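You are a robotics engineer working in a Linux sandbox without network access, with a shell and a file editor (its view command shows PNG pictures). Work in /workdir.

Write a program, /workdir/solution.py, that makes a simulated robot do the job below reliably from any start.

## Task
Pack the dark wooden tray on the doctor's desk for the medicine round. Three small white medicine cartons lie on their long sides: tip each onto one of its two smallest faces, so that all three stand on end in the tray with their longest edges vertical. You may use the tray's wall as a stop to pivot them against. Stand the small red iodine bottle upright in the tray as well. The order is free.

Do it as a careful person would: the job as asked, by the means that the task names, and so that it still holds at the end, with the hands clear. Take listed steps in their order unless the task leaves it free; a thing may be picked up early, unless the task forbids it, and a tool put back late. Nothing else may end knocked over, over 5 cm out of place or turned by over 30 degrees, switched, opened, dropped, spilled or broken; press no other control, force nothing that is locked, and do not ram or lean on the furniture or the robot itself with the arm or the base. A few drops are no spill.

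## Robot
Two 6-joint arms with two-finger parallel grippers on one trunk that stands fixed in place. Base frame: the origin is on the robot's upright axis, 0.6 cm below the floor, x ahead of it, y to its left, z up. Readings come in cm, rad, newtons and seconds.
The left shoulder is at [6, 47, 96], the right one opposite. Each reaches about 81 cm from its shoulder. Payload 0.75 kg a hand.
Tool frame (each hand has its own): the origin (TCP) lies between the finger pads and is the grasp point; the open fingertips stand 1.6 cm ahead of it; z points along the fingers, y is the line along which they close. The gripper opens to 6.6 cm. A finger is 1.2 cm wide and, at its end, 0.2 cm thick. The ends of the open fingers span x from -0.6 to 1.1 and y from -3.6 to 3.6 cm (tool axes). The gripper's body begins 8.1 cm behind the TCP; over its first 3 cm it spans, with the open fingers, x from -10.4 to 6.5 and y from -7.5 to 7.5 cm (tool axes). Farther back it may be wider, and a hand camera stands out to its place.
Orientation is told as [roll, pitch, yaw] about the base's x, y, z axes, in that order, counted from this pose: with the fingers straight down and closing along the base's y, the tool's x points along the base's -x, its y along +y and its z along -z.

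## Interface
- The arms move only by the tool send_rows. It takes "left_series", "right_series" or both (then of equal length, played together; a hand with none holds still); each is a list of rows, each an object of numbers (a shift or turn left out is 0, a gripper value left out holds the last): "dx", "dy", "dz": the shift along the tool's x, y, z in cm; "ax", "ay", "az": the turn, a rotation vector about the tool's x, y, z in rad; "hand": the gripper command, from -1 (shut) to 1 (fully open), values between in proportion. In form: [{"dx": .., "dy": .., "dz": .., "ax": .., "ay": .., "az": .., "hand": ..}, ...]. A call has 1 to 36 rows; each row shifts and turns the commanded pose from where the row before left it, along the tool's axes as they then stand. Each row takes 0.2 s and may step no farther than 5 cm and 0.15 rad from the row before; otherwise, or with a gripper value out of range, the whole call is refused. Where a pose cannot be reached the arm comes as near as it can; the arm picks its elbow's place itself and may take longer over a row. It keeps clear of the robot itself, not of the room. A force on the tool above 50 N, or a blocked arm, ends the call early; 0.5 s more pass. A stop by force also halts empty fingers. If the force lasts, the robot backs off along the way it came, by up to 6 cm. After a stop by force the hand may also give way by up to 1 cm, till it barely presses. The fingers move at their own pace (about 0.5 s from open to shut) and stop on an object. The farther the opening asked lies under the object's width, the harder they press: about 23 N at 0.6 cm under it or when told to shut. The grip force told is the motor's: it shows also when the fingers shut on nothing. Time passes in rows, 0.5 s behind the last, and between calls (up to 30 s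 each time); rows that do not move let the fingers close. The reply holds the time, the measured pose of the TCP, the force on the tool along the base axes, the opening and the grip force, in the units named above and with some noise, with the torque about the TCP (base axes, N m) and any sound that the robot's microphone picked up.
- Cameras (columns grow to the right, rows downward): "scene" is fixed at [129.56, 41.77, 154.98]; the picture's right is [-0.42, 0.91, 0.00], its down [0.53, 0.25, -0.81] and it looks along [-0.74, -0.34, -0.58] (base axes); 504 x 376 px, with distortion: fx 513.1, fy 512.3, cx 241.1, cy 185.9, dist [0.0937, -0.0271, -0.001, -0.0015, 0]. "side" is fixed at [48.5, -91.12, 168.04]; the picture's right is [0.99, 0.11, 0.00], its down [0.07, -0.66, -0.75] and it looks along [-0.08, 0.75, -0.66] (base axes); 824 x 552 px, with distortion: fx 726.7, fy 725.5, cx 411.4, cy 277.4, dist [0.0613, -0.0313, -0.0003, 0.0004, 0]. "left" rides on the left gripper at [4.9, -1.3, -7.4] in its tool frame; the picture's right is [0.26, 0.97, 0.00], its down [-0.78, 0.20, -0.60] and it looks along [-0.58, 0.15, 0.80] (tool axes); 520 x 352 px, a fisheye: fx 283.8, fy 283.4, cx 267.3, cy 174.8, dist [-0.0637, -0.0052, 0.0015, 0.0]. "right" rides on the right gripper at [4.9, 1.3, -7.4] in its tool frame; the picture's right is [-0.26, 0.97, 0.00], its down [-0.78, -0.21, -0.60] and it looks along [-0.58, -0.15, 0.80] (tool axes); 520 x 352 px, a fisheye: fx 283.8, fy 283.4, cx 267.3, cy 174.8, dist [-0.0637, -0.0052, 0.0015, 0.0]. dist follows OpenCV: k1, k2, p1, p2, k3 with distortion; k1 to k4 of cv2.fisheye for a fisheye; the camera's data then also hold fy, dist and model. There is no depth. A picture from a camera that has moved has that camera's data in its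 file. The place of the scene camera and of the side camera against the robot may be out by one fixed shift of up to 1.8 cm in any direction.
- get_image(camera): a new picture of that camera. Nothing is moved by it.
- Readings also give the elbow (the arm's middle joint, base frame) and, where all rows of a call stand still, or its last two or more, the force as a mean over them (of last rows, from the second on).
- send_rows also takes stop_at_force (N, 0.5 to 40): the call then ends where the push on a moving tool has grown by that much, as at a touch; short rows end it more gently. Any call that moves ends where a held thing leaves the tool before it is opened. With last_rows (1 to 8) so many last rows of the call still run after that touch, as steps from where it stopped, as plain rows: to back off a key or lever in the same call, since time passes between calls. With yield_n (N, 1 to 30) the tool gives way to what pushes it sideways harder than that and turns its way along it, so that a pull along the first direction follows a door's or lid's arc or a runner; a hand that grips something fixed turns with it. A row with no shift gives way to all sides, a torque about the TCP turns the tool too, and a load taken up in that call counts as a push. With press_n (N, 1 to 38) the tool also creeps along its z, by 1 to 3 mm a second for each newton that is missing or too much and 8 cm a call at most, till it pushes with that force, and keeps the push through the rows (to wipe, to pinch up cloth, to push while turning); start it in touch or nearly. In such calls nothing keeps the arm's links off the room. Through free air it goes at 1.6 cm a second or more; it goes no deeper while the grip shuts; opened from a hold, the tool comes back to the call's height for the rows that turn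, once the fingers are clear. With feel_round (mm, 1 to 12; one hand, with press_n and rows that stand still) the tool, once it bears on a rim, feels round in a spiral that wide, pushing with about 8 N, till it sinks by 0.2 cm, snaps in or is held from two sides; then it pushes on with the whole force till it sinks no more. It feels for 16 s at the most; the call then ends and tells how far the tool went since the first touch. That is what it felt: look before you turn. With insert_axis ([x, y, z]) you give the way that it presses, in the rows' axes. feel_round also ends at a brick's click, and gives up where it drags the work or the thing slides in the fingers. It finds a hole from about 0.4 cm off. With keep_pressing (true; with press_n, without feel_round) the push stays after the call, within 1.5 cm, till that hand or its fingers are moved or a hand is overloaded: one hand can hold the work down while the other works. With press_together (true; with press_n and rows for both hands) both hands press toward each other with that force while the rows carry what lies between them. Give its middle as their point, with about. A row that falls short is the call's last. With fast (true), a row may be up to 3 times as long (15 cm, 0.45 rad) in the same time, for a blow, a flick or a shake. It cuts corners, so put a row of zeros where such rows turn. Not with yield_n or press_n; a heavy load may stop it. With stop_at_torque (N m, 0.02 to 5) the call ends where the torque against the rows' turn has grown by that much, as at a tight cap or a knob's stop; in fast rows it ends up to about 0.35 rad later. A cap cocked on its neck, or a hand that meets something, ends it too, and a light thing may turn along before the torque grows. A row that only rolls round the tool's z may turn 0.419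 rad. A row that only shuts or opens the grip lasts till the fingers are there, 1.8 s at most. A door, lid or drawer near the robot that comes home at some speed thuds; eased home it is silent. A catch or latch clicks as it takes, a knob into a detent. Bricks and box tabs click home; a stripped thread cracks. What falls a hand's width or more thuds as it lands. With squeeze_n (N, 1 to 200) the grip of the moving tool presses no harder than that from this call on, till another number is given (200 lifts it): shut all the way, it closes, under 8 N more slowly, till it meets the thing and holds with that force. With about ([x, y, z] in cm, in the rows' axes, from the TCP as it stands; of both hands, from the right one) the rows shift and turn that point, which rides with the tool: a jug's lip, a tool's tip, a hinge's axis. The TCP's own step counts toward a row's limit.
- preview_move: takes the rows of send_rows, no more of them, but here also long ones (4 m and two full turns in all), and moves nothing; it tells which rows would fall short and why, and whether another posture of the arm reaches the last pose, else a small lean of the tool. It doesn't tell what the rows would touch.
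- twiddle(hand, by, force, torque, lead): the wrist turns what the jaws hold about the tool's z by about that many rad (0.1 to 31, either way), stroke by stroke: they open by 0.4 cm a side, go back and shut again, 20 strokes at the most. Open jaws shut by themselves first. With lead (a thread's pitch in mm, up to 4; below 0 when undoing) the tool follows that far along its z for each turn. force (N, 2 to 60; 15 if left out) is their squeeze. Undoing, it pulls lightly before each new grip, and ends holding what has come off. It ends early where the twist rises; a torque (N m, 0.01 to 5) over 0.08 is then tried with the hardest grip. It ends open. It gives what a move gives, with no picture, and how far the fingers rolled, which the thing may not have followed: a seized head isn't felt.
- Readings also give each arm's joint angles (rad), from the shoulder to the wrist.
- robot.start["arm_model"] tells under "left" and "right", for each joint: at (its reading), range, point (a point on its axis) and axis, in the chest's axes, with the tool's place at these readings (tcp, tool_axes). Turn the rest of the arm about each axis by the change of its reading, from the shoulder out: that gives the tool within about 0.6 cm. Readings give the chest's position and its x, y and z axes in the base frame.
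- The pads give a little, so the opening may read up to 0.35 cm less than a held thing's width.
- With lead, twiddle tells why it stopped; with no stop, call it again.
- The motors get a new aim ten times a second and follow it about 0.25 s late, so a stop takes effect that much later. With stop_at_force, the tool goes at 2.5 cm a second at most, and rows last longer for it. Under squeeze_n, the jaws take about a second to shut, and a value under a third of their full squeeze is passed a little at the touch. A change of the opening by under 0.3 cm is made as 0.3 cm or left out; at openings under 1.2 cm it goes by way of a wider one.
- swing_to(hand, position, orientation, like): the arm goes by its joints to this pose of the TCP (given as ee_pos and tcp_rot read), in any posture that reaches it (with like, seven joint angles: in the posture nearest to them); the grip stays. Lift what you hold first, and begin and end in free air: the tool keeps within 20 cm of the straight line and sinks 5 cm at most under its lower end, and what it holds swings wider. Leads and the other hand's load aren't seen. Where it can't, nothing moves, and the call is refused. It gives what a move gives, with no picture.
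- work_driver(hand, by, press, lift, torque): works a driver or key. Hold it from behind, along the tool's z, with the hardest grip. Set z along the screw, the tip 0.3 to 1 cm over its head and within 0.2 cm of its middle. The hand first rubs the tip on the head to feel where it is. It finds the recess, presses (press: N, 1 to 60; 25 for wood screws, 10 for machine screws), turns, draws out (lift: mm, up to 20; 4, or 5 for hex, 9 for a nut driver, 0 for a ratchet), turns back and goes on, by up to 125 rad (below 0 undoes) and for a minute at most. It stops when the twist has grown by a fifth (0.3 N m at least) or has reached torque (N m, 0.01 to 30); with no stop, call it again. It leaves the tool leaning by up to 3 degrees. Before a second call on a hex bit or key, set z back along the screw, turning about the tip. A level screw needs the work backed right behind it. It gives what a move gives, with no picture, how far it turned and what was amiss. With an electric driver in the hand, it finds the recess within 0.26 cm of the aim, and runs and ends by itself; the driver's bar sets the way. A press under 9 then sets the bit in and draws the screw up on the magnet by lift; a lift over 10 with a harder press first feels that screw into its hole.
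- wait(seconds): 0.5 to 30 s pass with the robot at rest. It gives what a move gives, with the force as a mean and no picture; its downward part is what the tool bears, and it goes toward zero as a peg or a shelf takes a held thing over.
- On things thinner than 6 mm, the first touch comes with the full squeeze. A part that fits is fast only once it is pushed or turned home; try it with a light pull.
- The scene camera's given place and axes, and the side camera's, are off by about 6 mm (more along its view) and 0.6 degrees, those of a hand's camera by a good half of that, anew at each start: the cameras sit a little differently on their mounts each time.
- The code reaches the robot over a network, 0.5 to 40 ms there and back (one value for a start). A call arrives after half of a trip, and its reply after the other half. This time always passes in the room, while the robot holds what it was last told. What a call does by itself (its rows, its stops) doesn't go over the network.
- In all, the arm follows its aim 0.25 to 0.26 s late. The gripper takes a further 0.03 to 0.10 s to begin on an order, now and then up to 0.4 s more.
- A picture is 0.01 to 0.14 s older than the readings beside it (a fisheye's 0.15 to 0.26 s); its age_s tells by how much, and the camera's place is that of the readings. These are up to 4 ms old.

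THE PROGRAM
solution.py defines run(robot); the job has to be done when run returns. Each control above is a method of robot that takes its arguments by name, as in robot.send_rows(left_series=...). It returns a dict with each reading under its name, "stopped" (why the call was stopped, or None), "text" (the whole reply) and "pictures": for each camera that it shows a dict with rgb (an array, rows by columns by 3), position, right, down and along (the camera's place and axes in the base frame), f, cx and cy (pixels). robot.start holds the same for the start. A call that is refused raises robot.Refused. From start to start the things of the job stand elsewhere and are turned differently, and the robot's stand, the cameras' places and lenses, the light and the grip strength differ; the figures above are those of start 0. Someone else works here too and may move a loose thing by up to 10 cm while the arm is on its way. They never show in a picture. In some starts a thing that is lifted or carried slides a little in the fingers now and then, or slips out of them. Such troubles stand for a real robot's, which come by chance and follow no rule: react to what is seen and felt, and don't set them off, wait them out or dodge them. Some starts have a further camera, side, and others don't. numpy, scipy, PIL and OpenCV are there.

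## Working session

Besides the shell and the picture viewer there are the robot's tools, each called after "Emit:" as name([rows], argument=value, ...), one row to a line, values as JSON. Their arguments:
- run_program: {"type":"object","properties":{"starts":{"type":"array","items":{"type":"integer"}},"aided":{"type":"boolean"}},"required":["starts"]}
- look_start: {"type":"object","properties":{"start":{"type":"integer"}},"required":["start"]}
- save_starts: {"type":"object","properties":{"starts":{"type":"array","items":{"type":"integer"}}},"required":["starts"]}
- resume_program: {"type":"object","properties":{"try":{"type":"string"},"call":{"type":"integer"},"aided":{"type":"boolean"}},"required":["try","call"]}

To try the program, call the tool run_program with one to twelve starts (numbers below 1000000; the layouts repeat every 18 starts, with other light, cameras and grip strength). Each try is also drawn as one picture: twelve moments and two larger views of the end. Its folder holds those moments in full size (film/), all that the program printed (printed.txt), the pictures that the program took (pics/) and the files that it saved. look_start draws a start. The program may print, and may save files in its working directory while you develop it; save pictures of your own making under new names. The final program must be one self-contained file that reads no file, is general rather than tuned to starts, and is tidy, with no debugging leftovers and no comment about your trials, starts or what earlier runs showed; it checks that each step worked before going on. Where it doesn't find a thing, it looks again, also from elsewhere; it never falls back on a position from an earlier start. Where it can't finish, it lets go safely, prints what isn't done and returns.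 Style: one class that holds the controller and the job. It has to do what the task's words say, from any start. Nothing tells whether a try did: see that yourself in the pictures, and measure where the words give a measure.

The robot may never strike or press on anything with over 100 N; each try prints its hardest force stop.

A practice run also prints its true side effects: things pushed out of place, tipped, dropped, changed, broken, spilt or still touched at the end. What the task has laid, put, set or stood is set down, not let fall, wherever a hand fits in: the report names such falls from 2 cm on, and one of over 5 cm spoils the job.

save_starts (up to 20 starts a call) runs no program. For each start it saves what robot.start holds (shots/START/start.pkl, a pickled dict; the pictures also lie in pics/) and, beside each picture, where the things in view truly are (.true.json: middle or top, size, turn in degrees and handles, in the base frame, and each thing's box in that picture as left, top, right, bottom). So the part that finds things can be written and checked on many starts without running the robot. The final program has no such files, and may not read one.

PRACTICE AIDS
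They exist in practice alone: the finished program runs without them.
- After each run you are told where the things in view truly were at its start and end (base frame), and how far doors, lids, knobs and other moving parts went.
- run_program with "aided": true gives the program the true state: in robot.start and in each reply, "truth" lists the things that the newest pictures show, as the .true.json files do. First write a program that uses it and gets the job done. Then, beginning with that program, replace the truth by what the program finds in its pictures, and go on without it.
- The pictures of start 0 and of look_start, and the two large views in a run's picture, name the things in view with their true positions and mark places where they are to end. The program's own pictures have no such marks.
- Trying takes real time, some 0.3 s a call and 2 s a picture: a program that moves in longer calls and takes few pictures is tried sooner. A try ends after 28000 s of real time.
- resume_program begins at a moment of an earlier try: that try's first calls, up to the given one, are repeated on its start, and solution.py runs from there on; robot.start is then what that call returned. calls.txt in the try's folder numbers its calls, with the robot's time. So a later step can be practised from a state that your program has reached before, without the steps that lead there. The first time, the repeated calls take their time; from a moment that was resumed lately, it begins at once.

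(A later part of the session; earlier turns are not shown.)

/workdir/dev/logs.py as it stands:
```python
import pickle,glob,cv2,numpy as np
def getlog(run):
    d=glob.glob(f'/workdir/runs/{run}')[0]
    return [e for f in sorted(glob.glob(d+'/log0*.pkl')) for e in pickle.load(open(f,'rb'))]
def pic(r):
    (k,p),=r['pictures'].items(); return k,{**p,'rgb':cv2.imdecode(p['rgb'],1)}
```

Emit:
run_program(starts=[49,50,51,52,53,54,55,56,57,58], aided=true)

```text
start 49: the program ran to its end; ended at 365 s after 238 calls; force stops 0; side effects: none; picture: runs/018_start49/film.png
truly, at the start (base frame, cm): medicine box middle [37.4, -21.5, 77.2], turned -163.0 degrees; wooden tray middle [58.7, -1.2, 77.8], turned -94.0 degrees; medicine box middle [34.6, -1.1, 77.2], turned 86.0 degrees; medicine box middle [38.4, 7.6, 77.2], turned 160.0 degrees; iodine bottle middle [51.0, 20.2, 78.9], turned -102.0 degrees; wooden tray top [58.7, -1.2, 76.0], turned -94.0 degrees; mouse mat middle [60.0, -0.7, 74.8], turned -164.0 degrees; desk upper drawer middle [50.3, 8.3, 60.0], slid to 0.0 (shut 0.0, open 33.0); keyboard three key middle [75.0, 12.1, 76.3], slid to -0.0 (shut 0.0, open 0.2)
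truly, at the end (base frame, cm): medicine box middle [53.9, -4.2, 79.8], turned 159.0 degrees; wooden tray middle [58.7, -1.2, 77.8], turned -94.0 degrees; medicine box middle [64.2, -4.9, 79.8], turned -21.0 degrees; medicine box middle [61.2, 2.1, 79.8], turned 159.0 degrees; iodine bottle middle [54.3, 6.0, 80.2], turned -46.0 degrees; wooden tray top [58.7, -1.2, 76.0], turned -94.0 degrees
truly, parts that move: desk upper drawer slides from 0 (shut) to 330 (open) mm: 0 at the start, 0 to 0 on the way, 0 at the end; keyboard three key slides from 0 (shut) to 2 (open) mm: -0 at the start, -0 to -0 on the way, -0 at the end; keyboard nine key slides from 0 (shut) to 2 (open) mm: -0 at the start, -0 to -0 on the way, -0 at the end; keyboard six key slides from 0 (shut) to 2 (open) mm: -0 at the start, -0 to -0 on the way, -0 at the end; keyboard eight key slides from 0 (shut) to 2 (open) mm: -0 at the start, -0 to -0 on the way, -0 at the end; keyboard five key slides from 0 (shut) to 2 (open) mm: -0 at the start, -0 to -0 on the way, -0 at the end; desk lower drawer slides from 0 (shut) to 330 (open) mm: 0 at the start, 0 to 0 on the way, 0 at the end; keyboard two key slides from 0 (shut) to 2 (open) mm: -0 at the start, -0 to -0 on the way, -0 at the end
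All three cartons and the bottle stand in the tray.

start 50: the program ran to its end; ended at 361 s after 236 calls; force stops 0; side effects: none; picture: runs/018_start50/film.png
truly, at the start (base frame, cm): medicine box middle [30.0, -16.2, 76.2], turned 95.0 degrees; wooden tray middle [52.3, -4.1, 76.9], turned -96.0 degrees; medicine box middle [30.3, -3.2, 76.2], turned 21.0 degrees; medicine box middle [34.2, 7.4, 76.2], turned -84.0 degrees; iodine bottle middle [30.7, 17.7, 78.0], turned -9.0 degrees; wooden tray top [52.3, -4.1, 75.1], turned -96.0 degrees; mouse mat middle [53.6, -3.6, 73.9], turned -166.0 degrees
truly, at the end (base frame, cm): medicine box middle [53.9, -0.6, 78.9], turned -21.0 degrees; wooden tray middle [52.3, -4.1, 76.9], turned -96.0 degrees; medicine box middle [46.8, -6.8, 78.9], turned 159.0 degrees; medicine box middle [55.2, -11.1, 78.9], turned 159.0 degrees; iodine bottle middle [47.1, 3.9, 79.3], turned 46.0 degrees
truly, parts that move: desk upper drawer slides from 0 (shut) to 330 (open) mm: 0 at the start, 0 to 0 on the way, 0 at the end; keyboard nine key slides from 0 (shut) to 2 (open) mm: -0 at the start, -0 to -0 on the way, -0 at the end; keyboard six key slides from 0 (shut) to 2 (open) mm: -0 at the start, -0 to -0 on the way, -0 at the end; keyboard three key slides from 0 (shut) to 2 (open) mm: -0 at the start, -0 to -0 on the way, -0 at the end; keyboard eight key slides from 0 (shut) to 2 (open) mm: -0 at the start, -0 to -0 on the way, -0 at the end; keyboard five key slides from 0 (shut) to 2 (open) mm: -0 at the start, -0 to -0 on the way, -0 at the end; keyboard two key slides from 0 (shut) to 2 (open) mm: -0 at the start, -0 to -0 on the way, -0 at the end; keyboard seven key slides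 from 0 (shut) to 2 (open) mm: -0 at the start, -0 to -0 on the way, -0 at the end
All three cartons and the bottle stand in the tray.

start 51: the program ran to its end; ended at 356 s after 233 calls; force stops 0; side effects: none; picture: runs/018_start51/film.png
truly, at the start (base frame, cm): medicine box middle [37.3, -20.9, 76.2], turned -137.0 degrees; wooden tray middle [56.0, -3.7, 76.8], turned -93.0 degrees; medicine box middle [38.6, -10.2, 76.2], turned -96.0 degrees; medicine box middle [34.5, -1.2, 76.2], turned -1.0 degrees; iodine bottle middle [39.0, 12.7, 77.9], turned 103.0 degrees; wooden tray top [56.0, -3.7, 75.0], turned -93.0 degrees; mouse mat middle [57.4, -3.2, 73.8], turned -163.0 degrees; keyboard three key middle [72.1, 9.9, 75.3], slid to -0.0 (shut 0.0, open 0.2); keyboard six key middle [71.9, 7.8, 75.4], slid to -0.0 (shut 0.0, open 0.2); keyboard nine key middle [71.8, 5.7, 75.5], slid to -0.0 (shut 0.0, open 0.2); desk upper drawer middle [47.5, 5.7, 59.0], slid to 0.0 (shut 0.0, open 33.0); keyboard two key middle [74.2, 9.7, 75.3], slid to -0.0 (shut 0.0, open 0.2); keyboard five key middle [74.0, 7.6, 75.4], slid to -0.0 (shut 0.0, open 0.2); keyboard eight key middle [73.8, 5.5, 75.5], slid to -0.0 (shut 0.0, open 0.2); pen middle [74.6, 17.5, 74.2], turned 177.0 degrees; keyboard zero key middle [76.4, 11.7, 75.2], slid to -0.0 (shut 0.0, open 0.2)
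truly, at the end (base frame, cm): medicine box middle [61.3, -11.1, 78.8], turned -14.0 degrees; wooden tray middle [56.0, -3.7, 76.8], turned -93.0 degrees; medicine box middle [58.3, -0.2, 78.8], turned 166.0 degrees; medicine box middle [50.8, -10.4, 78.8], turned 166.0 degrees; iodine bottle middle [51.7, 3.5, 79.2], turned 73.0 degrees; wooden tray top [56.0, -3.7, 75.0], turned -93.0 degrees
truly, parts that move: keyboard three key slides from 0 (shut) to 2 (open) mm: -0 at the start, -0 to -0 on the way, -0 at the end; keyboard six key slides from 0 (shut) to 2 (open) mm: -0 at the start, -0 to -0 on the way, -0 at the end; keyboard nine key slides from 0 (shut) to 2 (open) mm: -0 at the start, -0 to -0 on the way, -0 at the end; desk upper drawer slides from 0 (shut) to 330 (open) mm: 0 at the start, 0 to 0 on the way, 0 at the end; keyboard two key slides from 0 (shut) to 2 (open) mm: -0 at the start, -0 to -0 on the way, -0 at the end; keyboard five key slides from 0 (shut) to 2 (open) mm: -0 at the start, -0 to -0 on the way, -0 at the end; keyboard eight key slides from 0 (shut) to 2 (open) mm: -0 at the start, -0 to -0 on the way, -0 at the end; keyboard zero key slides from 0 (shut) to 2 (open) mm: -0 at the start, -0 to -0 on the way, -0 at the end
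All three cartons and the bottle stand in the tray.

start 52: the program ran to its end; ended at 352 s after 231 calls; force stops 0; side effects: none; picture: runs/018_start52/film.png
truly, at the start (base frame, cm): medicine box middle [31.0, -6.0, 76.5], turned -11.0 degrees; wooden tray middle [51.3, 2.2, 77.1], turned -84.0 degrees; medicine box middle [29.7, 1.6, 76.5], turned -177.0 degrees; medicine box middle [31.1, 9.1, 76.5], turned -79.0 degrees; iodine bottle middle [36.0, 23.5, 78.2], turned -94.0 degrees; wooden tray top [51.3, 2.2, 75.3], turned -84.0 degrees; mouse mat middle [52.5, 3.0, 74.1], turned -154.0 degrees; keyboard three key middle [65.2, 18.0, 75.6], slid to -0.0 (shut 0.0, open 0.2); keyboard six key middle [65.4, 15.9, 75.7], slid to -0.0 (shut 0.0, open 0.2); keyboard nine key middle [65.5, 13.8, 75.8], slid to -0.0 (shut 0.0, open 0.2); keyboard two key middle [67.3, 18.1, 75.6], slid to -0.0 (shut 0.0, open 0.2); keyboard five key middle [67.5, 16.0, 75.7], slid to -0.0 (shut 0.0, open 0.2); keyboard eight key middle [67.6, 13.9, 75.8], slid to -0.0 (shut 0.0, open 0.2); pen middle [66.6, 25.9, 74.5], turned -174.0 degrees; keyboard zero key middle [69.3, 20.4, 75.5], slid to -0.0 (shut 0.0, open 0.2); keyboard one key middle [69.4, 18.3, 75.6], slid to -0.0 (shut 0.0, open 0.2)
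truly, at the end (base frame, cm): medicine box middle [57.2, -0.5, 79.1], turned 168.0 degrees; wooden tray middle [51.3, 2.2, 77.1], turned -84.0 degrees; medicine box middle [45.9, 4.8, 79.1], turned -12.0 degrees; medicine box middle [46.8, -5.6, 79.1], turned -12.0 degrees; iodine bottle middle [52.5, 9.0, 79.5], turned -46.0 degrees; wooden tray top [51.3, 2.2, 75.3], turned -84.0 degrees
truly, parts that move: keyboard three key slides from 0 (shut) to 2 (open) mm: -0 at the start, -0 to -0 on the way, -0 at the end; keyboard six key slides from 0 (shut) to 2 (open) mm: -0 at the start, -0 to -0 on the way, -0 at the end; keyboard nine key slides from 0 (shut) to 2 (open) mm: -0 at the start, -0 to -0 on the way, -0 at the end; keyboard two key slides from 0 (shut) to 2 (open) mm: -0 at the start, -0 to -0 on the way, -0 at the end; keyboard five key slides from 0 (shut) to 2 (open) mm: -0 at the start, -0 to -0 on the way, -0 at the end; keyboard eight key slides from 0 (shut) to 2 (open) mm: -0 at the start, -0 to -0 on the way, -0 at the end; keyboard zero key slides from 0 (shut) to 2 (open) mm: -0 at the start, -0 to -0 on the way, -0 at the end; keyboard one key slides from 0 (shut) to 2 (open) mm: -0 at the start, -0 to -0 on the way, -0 at the end
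All three cartons and the bottle stand in the tray.

start 53: the program ran to its end; ended at 354 s after 230 calls; force stops 0; side effects: none; picture: runs/018_start53/film.png
truly, at the start (base frame, cm): medicine box middle [37.0, -20.2, 77.2], turned 131.0 degrees; wooden tray middle [56.4, 0.2, 77.9], turned -93.0 degrees; medicine box middle [35.5, -8.2, 77.2], turned 168.0 degrees; medicine box middle [36.1, 7.3, 77.2], turned 109.0 degrees; iodine bottle middle [33.2, 22.6, 79.0], turned 18.0 degrees; wooden tray top [56.4, 0.2, 76.1], turned -93.0 degrees; mouse mat middle [57.8, 0.7, 74.9], turned -163.0 degrees
truly, at the end (base frame, cm): medicine box middle [54.6, -6.4, 79.9], turned 161.0 degrees; wooden tray middle [56.4, 0.2, 77.9], turned -93.0 degrees; medicine box middle [61.9, 0.0, 79.9], turned -19.0 degrees; medicine box middle [51.6, 0.4, 79.9], turned 161.0 degrees; iodine bottle middle [55.6, 7.0, 80.3], turned 114.0 degrees; wooden tray top [56.4, 0.2, 76.1], turned -93.0 degrees
truly, parts that move: desk upper drawer slides from 0 (shut) to 330 (open) mm: 0 at the start, 0 to 0 on the way, 0 at the end; keyboard nine key slides from 0 (shut) to 2 (open) mm: -0 at the start, -0 to -0 on the way, -0 at the end; keyboard six key slides from 0 (shut) to 2 (open) mm: -0 at the start, -0 to -0 on the way, -0 at the end; keyboard eight key slides from 0 (shut) to 2 (open) mm: -0 at the start, -0 to -0 on the way, -0 at the end; keyboard three key slides from 0 (shut) to 2 (open) mm: -0 at the start, -0 to -0 on the way, -0 at the end; keyboard five key slides from 0 (shut) to 2 (open) mm: -0 at the start, -0 to -0 on the way, -0 at the end; keyboard seven key slides from 0 (shut) to 2 (open) mm: -0 at the start, -0 to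 -0 on the way, -0 at the end; keyboard two key slides from 0 (shut) to 2 (open) mm: -0 at the start, -0 to -0 on the way, -0 at the end
All three cartons and the bottle stand in the tray.

start 54: the program ran to its end; ended at 395 s after 253 calls; force stops 0; side effects: none; picture: runs/018_start54/film.png
truly, at the start (base frame, cm): medicine box middle [41.1, -18.9, 77.1], turned 51.0 degrees; wooden tray middle [59.0, 1.8, 77.8], turned -87.0 degrees; medicine box middle [38.2, -5.0, 77.1], turned 57.0 degrees; medicine box middle [41.1, 5.0, 77.1], turned 63.0 degrees; iodine bottle middle [36.0, 12.6, 78.8], turned -72.0 degrees; wooden tray top [59.0, 1.8, 75.9], turned -87.0 degrees; mouse mat middle [60.3, 2.5, 74.7], turned -157.0 degrees
truly, at the end (base frame, cm): medicine box middle [54.2, 1.8, 79.8], turned 152.0 degrees; wooden tray middle [59.0, 1.8, 77.8], turned -87.0 degrees; medicine box middle [64.5, 5.6, 79.8], turned 152.0 degrees; medicine box middle [61.5, -4.9, 79.8], turned -28.0 degrees; iodine bottle middle [54.0, 12.1, 80.1], turned -98.0 degrees; wooden tray top [59.0, 1.8, 75.9], turned -87.0 degrees
truly, parts that move: desk upper drawer slides from 0 (shut) to 330 (open) mm: 0 at the start, 0 to 0 on the way, 0 at the end; keyboard nine key slides from 0 (shut) to 2 (open) mm: -0 at the start, -0 to -0 on the way, -0 at the end; keyboard six key slides from 0 (shut) to 2 (open) mm: -0 at the start, -0 to -0 on the way, -0 at the end; keyboard eight key slides from 0 (shut) to 2 (open) mm: -0 at the start, -0 to -0 on the way, -0 at the end; keyboard three key slides from 0 (shut) to 2 (open) mm: -0 at the start, -0 to -0 on the way, -0 at the end; keyboard five key slides from 0 (shut) to 2 (open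) mm: -0 at the start, -0 to -0 on the way, -0 at the end; keyboard two key slides from 0 (shut) to 2 (open) mm: -0 at the start, -0 to -0 on the way, -0 at the end; keyboard seven key slides from 0 (shut) to 2 (open) mm: -0 at the start, -0 to -0 on the way, -0 at the end
!changed 4 by [0.0 0.0 0.0] 0.0 bel 0.28 0.10 0.38 err [-0.7 -0.1 -0.9] tilt 2 h 8.6 foot 4.6
!slid [ 0.5 -0.1  0.7] [-0.8 -4.0 -5.0]
All three cartons and the bottle stand in the tray.

start 55: the program ran to its end; ended at 770 s after 468 calls; force stops 0; side effects: none; picture: runs/018_start55/film.png
truly, at the start (base frame, cm): medicine box middle [31.1, -12.3, 76.5], turned 124.0 degrees; wooden tray middle [54.8, 2.3, 77.2], turned -91.0 degrees; medicine box middle [32.1, -2.1, 76.5], turned -171.0 degrees; medicine box middle [38.0, 12.7, 76.5], turned 44.0 degrees; iodine bottle middle [50.0, 23.0, 78.3], turned -150.0 degrees; wooden tray top [54.8, 2.3, 75.3], turned -91.0 degrees; mouse mat middle [56.1, 2.9, 74.2], turned -161.0 degrees
truly, at the end (base frame, cm): medicine box middle [57.0, 2.3, 79.2], turned -15.0 degrees; wooden tray middle [54.8, 2.3, 77.2], turned -91.0 degrees; medicine box middle [49.6, -4.4, 79.2], turned 165.0 degrees; medicine box middle [38.0, 12.7, 76.5], turned 44.0 degrees; iodine bottle middle [50.2, 9.3, 79.5], turned -111.0 degrees; wooden tray top [54.8, 2.3, 75.3], turned -91.0 degrees
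truly, parts that move: keyboard three key slides from 0 (shut) to 2 (open) mm: -0 at the start, -0 to -0 on the way, -0 at the end; keyboard six key slides from 0 (shut) to 2 (open) mm: -0 at the start, -0 to -0 on the way, -0 at the end; keyboard nine key slides from 0 (shut) to 2 (open) mm: -0 at the start, -0 to -0 on the way, -0 at the end; keyboard two key slides from 0 (shut) to 2 (open) mm: -0 at the start, -0 to -0 on the way, -0 at the end; keyboard five key slides from 0 (shut) to 2 (open) mm: -0 at the start, -0 to -0 on the way, -0 at the end; keyboard eight key slides from 0 (shut) to 2 (open) mm: -0 at the start, -0 to -0 on the way, -0 at the end; keyboard one key slides from 0 (shut) to 2 (open) mm: -0 at the start, -0 to -0 on the way, -0 at the end; keyboard four key slides from 0 (shut) to 2 (open) mm: -0 at the start, -0 to -0 on the way, -0 at the end
!survey incomplete 9s [54.8  2.9 74.5]
!survey incomplete 8s [54.8  2.9 74.5]
!survey incomplete 12s [54.8  2.9 74.5]
!changed 4 by [0.0 0.0 0.0] 0.0 bel 0.64 err [-4.9  4.7  0.0] tilt 0 h 5.0 foot 0.0
!pick failed 6.6
!survey incomplete 9s [54.9  2.9 74.5]
!changed 4 by [0.0 0.0 0.0] 0.0 bel 0.27 err [-16.9   5.6  -1.1] tilt 0 h 5.0 foot 0.0
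!pick failed 6.6
!survey incomplete 8s [54.9  2.9 74.6]
!survey incomplete 7s [54.8  2.9 74.6]
!survey incomplete 11s [54.8  2.8 74.5]
!survey incomplete 7s [54.9  2.8 74.6]
!survey incomplete 7s [54.8  2.8 74.6]
!survey incomplete 7s [54.8  2.9 74.6]
!survey incomplete 11s [54.8  2.8 74.6]
!survey incomplete 7s [54.8  2.8 74.6]
!changed 4 by [0.0 0.0 0.0] 0.0 bel 0.26 err [-17.0   5.6  -1.0] tilt 0 h 5.0 foot 0.0
!pick failed 6.6
!survey incomplete 7s [54.8  2.8 74.6]
!changed 4 by [0.0 0.0 0.0] 0.0 bel 0.24 err [-17.0   5.5  -1.0] tilt 0 h 5.0 foot 0.0
!pick failed 6.6
!survey incomplete 7s [54.8  2.8 74.6]
!survey incomplete 7s [54.8  2.9 74.7]
!survey incomplete 11s [54.8  2.8 74.7]
Not done: a carton was not found

start 56: the program ran to its end; ended at 396 s after 254 calls; force stops 0; side effects: none; picture: runs/018_start56/film.png
truly, at the start (base frame, cm): medicine box middle [42.6, -15.6, 76.1], turned -82.0 degrees; wooden tray middle [57.0, 4.8, 76.7], turned -87.0 degrees; medicine box middle [39.2, -2.8, 76.1], turned -133.0 degrees; medicine box middle [32.9, 13.0, 76.1], turned -112.0 degrees; iodine bottle middle [40.0, 21.2, 77.8], turned -93.0 degrees; wooden tray top [57.0, 4.8, 74.9], turned -87.0 degrees; keyboard three key middle [71.7, 19.9, 75.2], slid to -0.0 (shut 0.0, open 0.2); mouse mat middle [58.3, 5.5, 73.7], turned -157.0 degrees; keyboard six key middle [71.7, 17.8, 75.3], slid to -0.0 (shut 0.0, open 0.2); keyboard nine key middle [71.8, 15.7, 75.4], slid to -0.0 (shut 0.0, open 0.2); pen middle [73.4, 27.8, 74.1], turned -177.0 degrees; keyboard two key middle [73.8, 20.0, 75.2], slid to -0.0 (shut 0.0, open 0.2); keyboard five key middle [73.8, 17.9, 75.3], slid to -0.0 (shut 0.0, open 0.2); keyboard zero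 key middle [75.8, 22.1, 75.1], slid to -0.0 (shut 0.0, open 0.2); keyboard eight key middle [73.9, 15.8, 75.4], slid to -0.0 (shut 0.0, open 0.2); keyboard one key middle [75.9, 20.0, 75.2], slid to -0.0 (shut 0.0, open 0.2)
truly, at the end (base frame, cm): medicine box middle [52.4, 4.5, 78.7], turned -17.0 degrees; wooden tray middle [57.1, 4.8, 76.7], turned -87.0 degrees; medicine box middle [62.6, 8.5, 78.7], turned -17.0 degrees; medicine box middle [56.1, -2.7, 78.7], turned 163.0 degrees; iodine bottle middle [55.4, 11.8, 79.1], turned -91.0 degrees; wooden tray top [57.1, 4.8, 74.9], turned -87.0 degrees
truly, parts that move: keyboard three key slides from 0 (shut) to 2 (open) mm: -0 at the start, -0 to -0 on the way, -0 at the end; keyboard six key slides from 0 (shut) to 2 (open) mm: -0 at the start, -0 to -0 on the way, -0 at the end; keyboard nine key slides from 0 (shut) to 2 (open) mm: -0 at the start, -0 to -0 on the way, -0 at the end; keyboard two key slides from 0 (shut) to 2 (open) mm: -0 at the start, -0 to -0 on the way, -0 at the end; keyboard five key slides from 0 (shut) to 2 (open) mm: -0 at the start, -0 to -0 on the way, -0 at the end; keyboard zero key slides from 0 (shut) to 2 (open) mm: -0 at the start, -0 to -0 on the way, -0 at the end; keyboard eight key slides from 0 (shut) to 2 (open) mm: -0 at the start, -0 to -0 on the way, -0 at the end; keyboard one key slides from 0 (shut) to 2 (open) mm: -0 at the start, -0 to -0 on the way, -0 at the end
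!changed 4 by [0.0 0.0 0.0] 0.0 bel 0.47 err [ 3.7 -5.8 -0.0] tilt 0 h 5.0 foot 0.1
!pick failed 6.6
All three cartons and the bottle stand in the tray.

start 57: the program ran to its end; ended at 351 s after 235 calls; force stops 0; side effects: none; picture: runs/018_start57/film.png
truly, at the start (base frame, cm): medicine box middle [31.6, -20.2, 76.9], turned 143.0 degrees; wooden tray middle [49.9, 1.0, 77.6], turned -92.0 degrees; medicine box middle [29.6, -0.8, 76.9], turned -46.0 degrees; medicine box middle [25.6, 15.9, 76.9], turned 94.0 degrees; iodine bottle middle [28.8, 23.3, 78.7], turned 178.0 degrees; wooden tray top [49.9, 1.0, 75.7], turned -92.0 degrees; keyboard nine key middle [65.5, 10.7, 76.2], slid to -0.0 (shut 0.0, open 0.2)
truly, at the end (base frame, cm): medicine box middle [55.3, -6.1, 79.6], turned -25.0 degrees; wooden tray middle [49.8, 1.1, 77.6], turned -92.0 degrees; medicine box middle [44.8, -1.7, 79.6], turned 155.0 degrees; medicine box middle [45.0, 8.0, 79.6], turned -25.0 degrees; iodine bottle middle [52.0, 7.8, 79.9], turned -96.0 degrees; wooden tray top [49.8, 1.1, 75.7], turned -92.0 degrees
truly, parts that move: keyboard nine key slides from 0 (shut) to 2 (open) mm: -0 at the start, -0 to -0 on the way, -0 at the end; desk upper drawer slides from 0 (shut) to 330 (open) mm: 0 at the start, 0 to 0 on the way, 0 at the end; keyboard eight key slides from 0 (shut) to 2 (open) mm: -0 at the start, -0 to -0 on the way, -0 at the end; keyboard six key slides from 0 (shut) to 2 (open) mm: -0 at the start, -0 to -0 on the way, -0 at the end; keyboard seven key slides from 0 (shut) to 2 (open) mm: -0 at the start, -0 to -0 on the way, -0 at the end; keyboard five key slides from 0 (shut) to 2 (open) mm: -0 at the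 start, -0 to -0 on the way, -0 at the end; keyboard print key slides from 0 (shut) to 2 (open) mm: -0 at the start, -0 to -0 on the way, -0 at the end; keyboard three key slides from 0 (shut) to 2 (open) mm: -0 at the start, -0 to -0 on the way, -0 at the end
All three cartons and the bottle stand in the tray.

start 58: the program ran to its end; ended at 345 s after 225 calls; force stops 0; side effects: none; picture: runs/018_start58/film.png
truly, at the start (base frame, cm): medicine box middle [33.2, -14.1, 76.5], turned 14.0 degrees; wooden tray middle [50.0, 0.1, 77.1], turned -88.0 degrees; medicine box middle [29.1, -4.7, 76.5], turned 41.0 degrees; medicine box middle [32.2, 9.1, 76.5], turned -21.0 degrees; iodine bottle middle [26.9, 16.0, 78.2], turned 150.0 degrees; wooden tray top [50.0, 0.1, 75.3], turned -88.0 degrees; mouse mat middle [51.3, 0.8, 74.1], turned -158.0 degrees; keyboard three key middle [64.8, 15.0, 75.6], slid to -0.0 (shut 0.0, open 0.2); keyboard six key middle [64.8, 12.9, 75.7], slid to -0.0 (shut 0.0, open 0.2); keyboard nine key middle [64.8, 10.8, 75.8], slid to -0.0 (shut 0.0, open 0.2); keyboard two key middle [66.9, 15.1, 75.6], slid to -0.0 (shut 0.0, open 0.2); keyboard five key middle [66.9, 13.0, 75.7], slid to -0.0 (shut 0.0, open 0.2); keyboard eight key middle [66.9, 10.9, 75.8], slid to -0.0 (shut 0.0, open 0.2); pen middle [66.6, 22.9, 74.5], turned -178.0 degrees; keyboard zero key middle [68.9, 17.2, 75.5], slid to -0.0 (shut 0.0, open 0.2); keyboard one key middle [69.0, 15.1, 75.6], slid to -0.0 (shut 0.0, open 0.2)
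truly, at the end (base frame, cm): medicine box middle [56.0, -6.6, 79.1], turned 169.0 degrees; wooden tray middle [50.0, 0.1, 77.1], turned -88.0 degrees; medicine box middle [45.2, -4.0, 79.1], turned 169.0 degrees; medicine box middle [55.6, 3.5, 79.1], turned 169.0 degrees; iodine bottle middle [45.0, 6.8, 79.5], turned -121.0 degrees
truly, parts that move: keyboard three key slides from 0 (shut) to 2 (open) mm: -0 at the start, -0 to -0 on the way, -0 at the end; keyboard six key slides from 0 (shut) to 2 (open) mm: -0 at the start, -0 to -0 on the way, -0 at the end; keyboard nine key slides from 0 (shut) to 2 (open) mm: -0 at the start, -0 to -0 on the way, -0 at the end; keyboard two key slides from 0 (shut) to 2 (open) mm: -0 at the start, -0 to -0 on the way, -0 at the end; keyboard five key slides from 0 (shut) to 2 (open) mm: -0 at the start, -0 to -0 on the way, -0 at the end; keyboard eight key slides from 0 (shut) to 2 (open) mm: -0 at the start, -0 to -0 on the way, -0 at the end; keyboard zero key slides from 0 (shut) to 2 (open) mm: -0 at the start, -0 to -0 on the way, -0 at the end; keyboard one key slides from 0 (shut) to 2 (open) mm: -0 at the start, -0 to -0 on the way, -0 at the end
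All three cartons and the bottle stand in the tray.
```

```bash
cd /workdir/dev; head -70 ../runs/018_start55/notes.txt | cut -c1-150; cat lab.py st.py t42.py
```

```text
[18] !survey incomplete 9s [54.8  2.9 74.5]
[18]      bottle end [-5.3 20.5] bel 0.52 err [-0.1 -0.1 -0.0] tilt 0 h 8.5 foot 0.0
[18]      carton side [-22.7  -4.9] bel 0.49 err [-0.1 -0.1 -0.0] tilt 0 h 5.0 foot 0.0
[18]      carton side [-23.3 -15.1] bel 0.42 err [ 0.1 -0.1 -0.0] tilt 0 h 5.0 foot 0.0
[32] !survey incomplete 8s [54.8  2.9 74.5]
[32]      bottle end [-5.2 20.5] bel 0.48 err [-0.1 -0.1 -0.0] tilt 0 h 8.5 foot 0.0
[32]      carton side [-22.5  -5.0] bel 0.39 err [ 0.1 -0.2 -0.0] tilt 0 h 5.0 foot 0.0
[32]      carton side [-23.2 -15.1] bel 0.32 err [ 0.2 -0.1  0.0] tilt 0 h 5.0 foot 0.0
[54] !survey incomplete 12s [54.8  2.9 74.5]
[54]      bottle end [-5.2 20.5] bel 0.54 err [-0.0 -0.1  0.0] tilt 0 h 8.5 foot 0.0
[54]      carton side [-22.6  -5.0] bel 0.44 err [ 0.0 -0.2 -0.0] tilt 0 h 5.0 foot 0.0
[54]      carton side [-23.2 -15.1] bel 0.37 err [ 0.2 -0.1  0.0] tilt 0 h 5.0 foot 0.0
[54] plan 3s carton side left held [ 0.0 -0.0  1.3] open 6.6 endlean 62 m -0.9 room 2.9 [5.5 3.5] head -7
[60] !changed 4 by [0.0 0.0 0.0] 0.0 bel 0.64 err [-4.9  4.7  0.0] tilt 0 h 5.0 foot 0.0
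[61] !pick failed 6.6
[77] !survey incomplete 9s [54.9  2.9 74.5]
[77]      bottle end [-5.3 20.5] bel 0.52 err [-0.2 -0.1 -0.0] tilt 0 h 8.5 foot 0.0
[77]      carton side [-17.4  -9.6] bel 0.43 err [ 0.1 -0.1 -0.0] tilt 0 h 5.0 foot 0.0
[77]      carton side [-23.3 -15.1] bel 0.40 err [ 0.1 -0.1 -0.0] tilt 0 h 5.0 foot 0.0
[91] survey 7s [54.8  2.9 74.5]
[91]      bottle end [-5.2 20.5] bel 0.48 err [ 0.0 -0.2 -0.0] tilt 0 h 8.5 foot 0.0
[91]      carton side [-17.3  -9.6] bel 0.39 err [ 0.3 -0.1 -0.0] tilt 0 h 5.0 foot 0.0
[91]      carton side [-23.2 -15.1] bel 0.34 err [ 0.3 -0.1  0.0] tilt 0 h 5.0 foot 0.0
[91]      carton flat [-34.0  15.4] bel 0.33 err [-16.9   5.6  -1.0] tilt 0 h 5.0 foot 0.0
[91] plan 5s carton flat left held [0.2 0.0 0.8] open 6.6 endlean 53 m 0.0 room 1.9 [5.5 3.5] head -7
[97] !changed 4 by [0.0 0.0 0.0] 0.0 bel 0.27 err [-16.9   5.6  -1.1] tilt 0 h 5.0 foot 0.0
[98] !pick failed 6.6
[114] !survey incomplete 8s [54.9  2.9 74.6]
[114]      bottle end [-5.3 20.5] bel 0.52 err [-0.1 -0.2 -0.0] tilt 0 h 8.5 foot 0.0
[114]      carton side [-17.4  -9.6] bel 0.46 err [ 0.1 -0.1 -0.0] tilt 0 h 5.0 foot 0.0
[114]      carton side [-23.3 -15.1] bel 0.43 err [ 0.1 -0.1  0.0] tilt 0 h 5.0 foot 0.0
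[128] !survey incomplete 7s [54.8  2.9 74.6]
[128]      bottle end [-5.2 20.4] bel 0.47 err [-0.0 -0.2 -0.0] tilt 0 h 8.5 foot 0.0
[128]      carton side [-17.3  -9.6] bel 0.36 err [ 0.3 -0.1 -0.0] tilt 0 h 5.0 foot 0.0
[128]      carton side [-23.1 -15.1] bel 0.36 err [ 0.3 -0.1  0.0] tilt 0 h 5.0 foot 0.0
[150] !survey incomplete 11s [54.8  2.8 74.5]
[150]      bottle end [-5.2 20.5] bel 0.53 err [-0.0 -0.1 -0.0] tilt 0 h 8.5 foot 0.0
[150]      carton side [-17.3  -9.6] bel 0.42 err [ 0.2 -0.1 -0.0] tilt 0 h 5.0 foot 0.0
[150]      carton side [-23.2 -15.1] bel 0.39 err [ 0.3 -0.1  0.0] tilt 0 h 5.0 foot 0.0
[150] plan 3s carton side right held [ 0.6 -0.0  2.1] open 5.6 endlean 46 m -0.4 room 1.6 [2.0 0.0] head 29
[156]   track 4 by [-0.1  0.6  0.5] 0.7 bel 0.02 0.00 -0.00 err [ 0.2 -0.1  0.0] tilt 0 h 5.0 foot 0.0
[158]     settle [-0.2  0.0  0.1] 1.8
[159]     settle [-0.0  0.0  0.1] 0.3
[163]   track 4 by [-0.0  0.1  0.1] 0.1 bel -0.00 0.00 -0.00 err [ 0.2 -0.1  0.0] tilt 0 h 5.0 foot 0.0
[163]     settle [-0.0  0.1  0.1] 0.6
[164]     settle [ 0.0 -0.0 -0.1] 0.5
[165]   shut 2.93
[169]   slide [-0.2  0.0  0.2] [ 0.2 -4.1 -0.1]
[169] plan 1s carton side right held [0.5 0.0 2.3] open 5.6 endlean 41 m -0.4 room 1.6 [2.0 0.0] head 44
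[176]   slide [-0.3  0.1  0.1] [-0.0 -4.4  0.5]
[176]   track 4 by [-0.3  0.3  0.3] 0.7 bel -0.00 0.00 err [ 0.0  0.1 -0.0] tilt 94 h 8.2 foot 5.2
[177]     settle [ 0.1 -0.0 -0.0] 0.7
[178]     settle [ 0.1 -0.1 -0.1] 0.3
[184]   lowered [ 0.2  0.1 -0.1] [-16.3, -16.5, 9.6]
[203] !survey incomplete 7s [54.9  2.8 74.6]
[203]      carton end [ 2.2 -0.0] bel 0.53 err [-0.0 -0.0 -0.0] tilt 90 h 7.8 foot 1.3
[203]      bottle end [-5.2 20.4] bel 0.51 err [-0.1 -0.2 -0.0] tilt 0 h 8.5 foot 0.0
[203]      carton side [-17.3  -9.6] bel 0.47 err [ 0.2 -0.1  0.0] tilt 0 h 5.0 foot 0.0
[217] survey 7s [54.8  2.8 74.5]
[217]      carton end [2.2 0.1] bel 0.46 err [ 0.0  0.0 -0.1] tilt 90 h 7.8 foot 1.3
[217]      bottle end [-5.1 20.5] bel 0.48 err [ 0.0 -0.2 -0.0] tilt 0 h 8.5 foot 0.0
[217]      carton side [-17.3  -9.6] bel 0.37 err [ 0.3 -0.1  0.0] tilt 0 h 5.0 foot 0.0
[217]      carton flat [-34.0  15.6] bel 0.32 err [-16.9   5.8  -1.0] tilt 0 h 5.0 foot 0.0
[217] plan 2s carton side right held [-0.3  0.0  1.2] open 6.6 endlean 46 m 0.0 room 1.1 [-5.0 -7.0] head -0
[223]   track 4 by [0.2 0.2 0.5] 1.0 bel -0.00 0.01 -0.00 0.03 err [ 0.3 -0.0  0.1] tilt 0 h 5.0 foot 0.0
[224]     settle [-0.2  0.2  0.0] 0.8
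[225]     settle [ 0.1  0.1 -0.0] 0.5
[229]   track 4 by [-0.0  0.0  0.1] 0.6 bel -0.00 0.01 0.00 0.02 err [ 0.3 -0.0  0.1] tilt 0 h 5.0 foot 0.0
[229]     settle [0.1 0.1 0.0] 0.7
[230]     settle [-0.0  0.2  0.2] 0.5
import os; os.environ['OMP_NUM_THREADS']='1'; os.environ['OPENBLAS_NUM_THREADS']='1'
import pickle,time,sys
from data import *
from cam import grid
import cv2; cv2.setNumThreads(1)
PARTS=['p0_head.py','p0b_shapes.py','p3_init.py','p1_arm.py','p2_plan.py','p5_vision.py']+[f for f in ['p6_job.py'] if os.path.exists(f)]
exec(''.join(open(f).read()+('\n' if f[1] in '1235' else '') for f in PARTS))
np.set_printoptions(precision=2,suppress=True,linewidth=200)
START=pickle.load(open('../shots/9/start.pkl','rb'))
class Fake:
    start=START
    def get_image(s,camera): return {'pictures':{camera:s.pics[camera]}}
def new_job(): return TrayPacker(Fake())
def load(job,g,cams=None):
    job.robot.pics={e['cam']:e['pic'] for e in g if cams is None or e['cam'] in cams}
    job.cameras=list(job.robot.pics)
    for n,a in job.arms.items(): a.q=g[0]['q'][n]; a.opening=g[0]['opening'][n]
def truth(g): return list({tuple(t['centre']):t for e in g for t in e['truth']}.values())
def true_scene(job,g):
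    seen=truth(g); T=[t for t in seen if t['name']=='wooden tray']
    if T: job.tray=pose(np.array(T[0]['centre'])-[0,0,3.2],about_z(math.radians(T[0]['yaw']+90))); job.tray.kind='tray'
    job.things=[]
    for t in seen:
        h=t['foot_top_z'][1]-t['foot_top_z'][0]; yaw=math.radians(t['yaw'])
        if t['name']=='medicine box': job.things.append(job.resting('carton','end' if h>7 else 'side' if h>4.3 else 'flat',*t['centre'][:2],yaw))
        if t['name']=='iodine bottle': job.things.append(job.resting('bottle','end' if h>7 else 'side',*t['centre'][:2],yaw))
def show(job,view,things,size=(520,380),zoom=True,k=3):
    im=cv2.resize(view.lens['rgb'][:,:,::-1],None,fx=k,fy=k,interpolation=cv2.INTER_CUBIC); im=(255*(im/255)**0.75).astype(np.uint8); U=[]
    im[cv2.resize(view.free,None,fx=k,fy=k)<0.5,0]=120
    for t in things:
        e=job.edges(view,t); U.append(e.pixels)
        for u,n,sc in zip(e.pixels,e.normals,e.scale):
            d=n[::-1]*[1,-1]*0.3*sc
            a,b=((u-d+0.5)*k-0.5)*16,((u+d+0.5)*k-0.5)*16
            cv2.line(im,tuple(a.astype(int).tolist()),tuple(b.astype(int).tolist()),(255,255,0) if t.kind!='carton' else (255,0,255),1,cv2.LINE_AA,4)
    U=np.vstack(U)*k if U else []
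    if zoom and len(U):
        c=(U.min(0)+U.max(0))/2; s=min(np.array(size)/(np.ptp(U,axis=0)+60))
        if s<1: im=cv2.GaussianBlur(im,(0,0),0.35/s)
        return cv2.warpAffine(im,np.array([[s,0,size[0]/2-c[0]*s],[0,s,size[1]/2-c[1]*s]]),size)
    return cv2.resize(im,size,interpolation=cv2.INTER_AREA)

def views_of(job,g,skip=()):
    out=[]
    for e in g:
        if e['cam'] not in skip: load(job,[e]); out.append(job.take_view(e['cam']))
    return out
def surveys(f): return [g for g in groups(f) if g[0]['tag']=='survey']
from multiprocessing import Pool
def pmap(f,args):
    with Pool(2) as p:
        for o in p.imap(f,args):
            if o: print(o,flush=True)
from lab import *
from logs import getlog,pic
import copy,glob
NAMES=sorted(os.path.basename(f)[:-4] for f in glob.glob('states/*.pkl'))
def states(name):
    L=getlog(name); S=pickle.load(open(f'states/{name}.pkl','rb')); T=None
    for st in S:
        sv=st if st['kind']=='survey' else sv; st['sv']=sv; st['L']=L; st['name']=name
        n=len(st['cameras']) if st['kind']=='track' else st['end']-st['i']
        E=[e[2] for e in L[st['i']+1:st['i']+1+n] if e[0]=='get_image']
        st['E']=E; st['truth']=list({tuple(t['centre']):t for e in E for t in e['truth']}.values())
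        for t in st['truth']:
            if t['name'][0]=='w': T=pose(np.array(t['centre'])-[0,0,3.2],about_z(math.radians(t['yaw']+90)))
        st['T']=T
    return S
def revive(st,skip=()):
    job=new_job(); c=copy.deepcopy({k:st.get(k) for k in('state','arm','target')}); vars(job).update(c['state'])
    if st['kind']=='track': job.robot.pics=dict(pic(e) for e in st['E'])
    job.cameras=[x for x in st.get('cameras',job.cameras) if x not in skip]
    if st['kind']=='track' and not job.desk_colours:
        if 'dc' not in st['sv']:
            j=revive(st['sv'])[0]; V=survey_views(j,st['sv']); j.tray=job.tray; j.things=[]; [j.paint(v) for v in V]; st['sv']['dc']=j.desk_colours
        job.desk_colours=dict(st['sv']['dc'])
    return job,c['arm'],[x for x in st.get('cameras',[]) if x not in skip],c['target']
def error(job,st,thing):
    p=chain(st['T'],chain(inverse(job.tray),thing)); tr=[t for t in st['truth'] if t['name'][0]=='mi'[thing.round]]
    if not tr: return np.full(4,np.nan)
    x=min(tr,key=lambda t:np.linalg.norm(p.p-t['centre']))
    tilt=np.degrees(np.arccos(abs(p.R[2]).max())); tt=min(x['tilt']%90,90-x['tilt']%90)
    return np.r_[p.p-x['centre'],tilt-tt]
def spy(job):
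    V=[]; f=job.take_view
    def g(*a,**k): V.append(f(*a,**k)); return V[-1]
    job.take_view=g; return V
def survey_views(job,st,skip=()):
    V=[]
    for n,k,r in st['L'][st['i']+1:st['end']+1]:
        if n=='send_rows': job.read(r)
        elif k['camera'] not in skip: job.robot.pics=dict([pic(r)]); V.append(job.take_view(k['camera'],hide_load=True))
    return V
from st import *
skip=sys.argv[1].split(',')[1:]; sl=eval(f'slice({sys.argv[2]})')
def one(name):
    out=[]; t0=time.time()
    for st in [s for s in states(name) if s['kind']=='survey'][sl]:
        job,*_=revive(st); V=survey_views(job,st,skip); ok=job.make_out(V)
        e=max(np.linalg.norm(error(job,st,t)[:3]) for t in job.things)
        per=[job.belief(sum(job.likeness(job.without([v],job.all_but(t))[0],t.kind,t.p[None],t.R[None],0.5) for t in job.things),0.1)[0] for v in V]
        out.append(f"{'' if ok and not job.missing() else '!!'}{'H' if job.grip else ''}e{e:.1f} b{min(t.belief for t in job.things):.2f} v{np.argmin(per)}:{min(per):.2f}")
    return f"{name[4:]} {time.time()-t0:.0f}s "+' | '.join(out)
pmap(one,NAMES)
```

```bash
cd /workdir/dev; cat > t54.py <<'E'
from logs import *
import sys
L=getlog(sys.argv[1]); P=[pic(r) for n,k,r in L[int(sys.argv[2]):] if n=='get_image'][:8]
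ims=[cv2.resize(p['rgb'],(520,352)) for k,p in P]+[np.zeros((352,520,3),np.uint8)]
cv2.imwrite('../v/a.png',np.vstack([np.hstack(ims[i:i+3]) for i in(0,3,6)])[...,::-1])
E
python t54.py 018_start55 0
```

```text
(no output)
```

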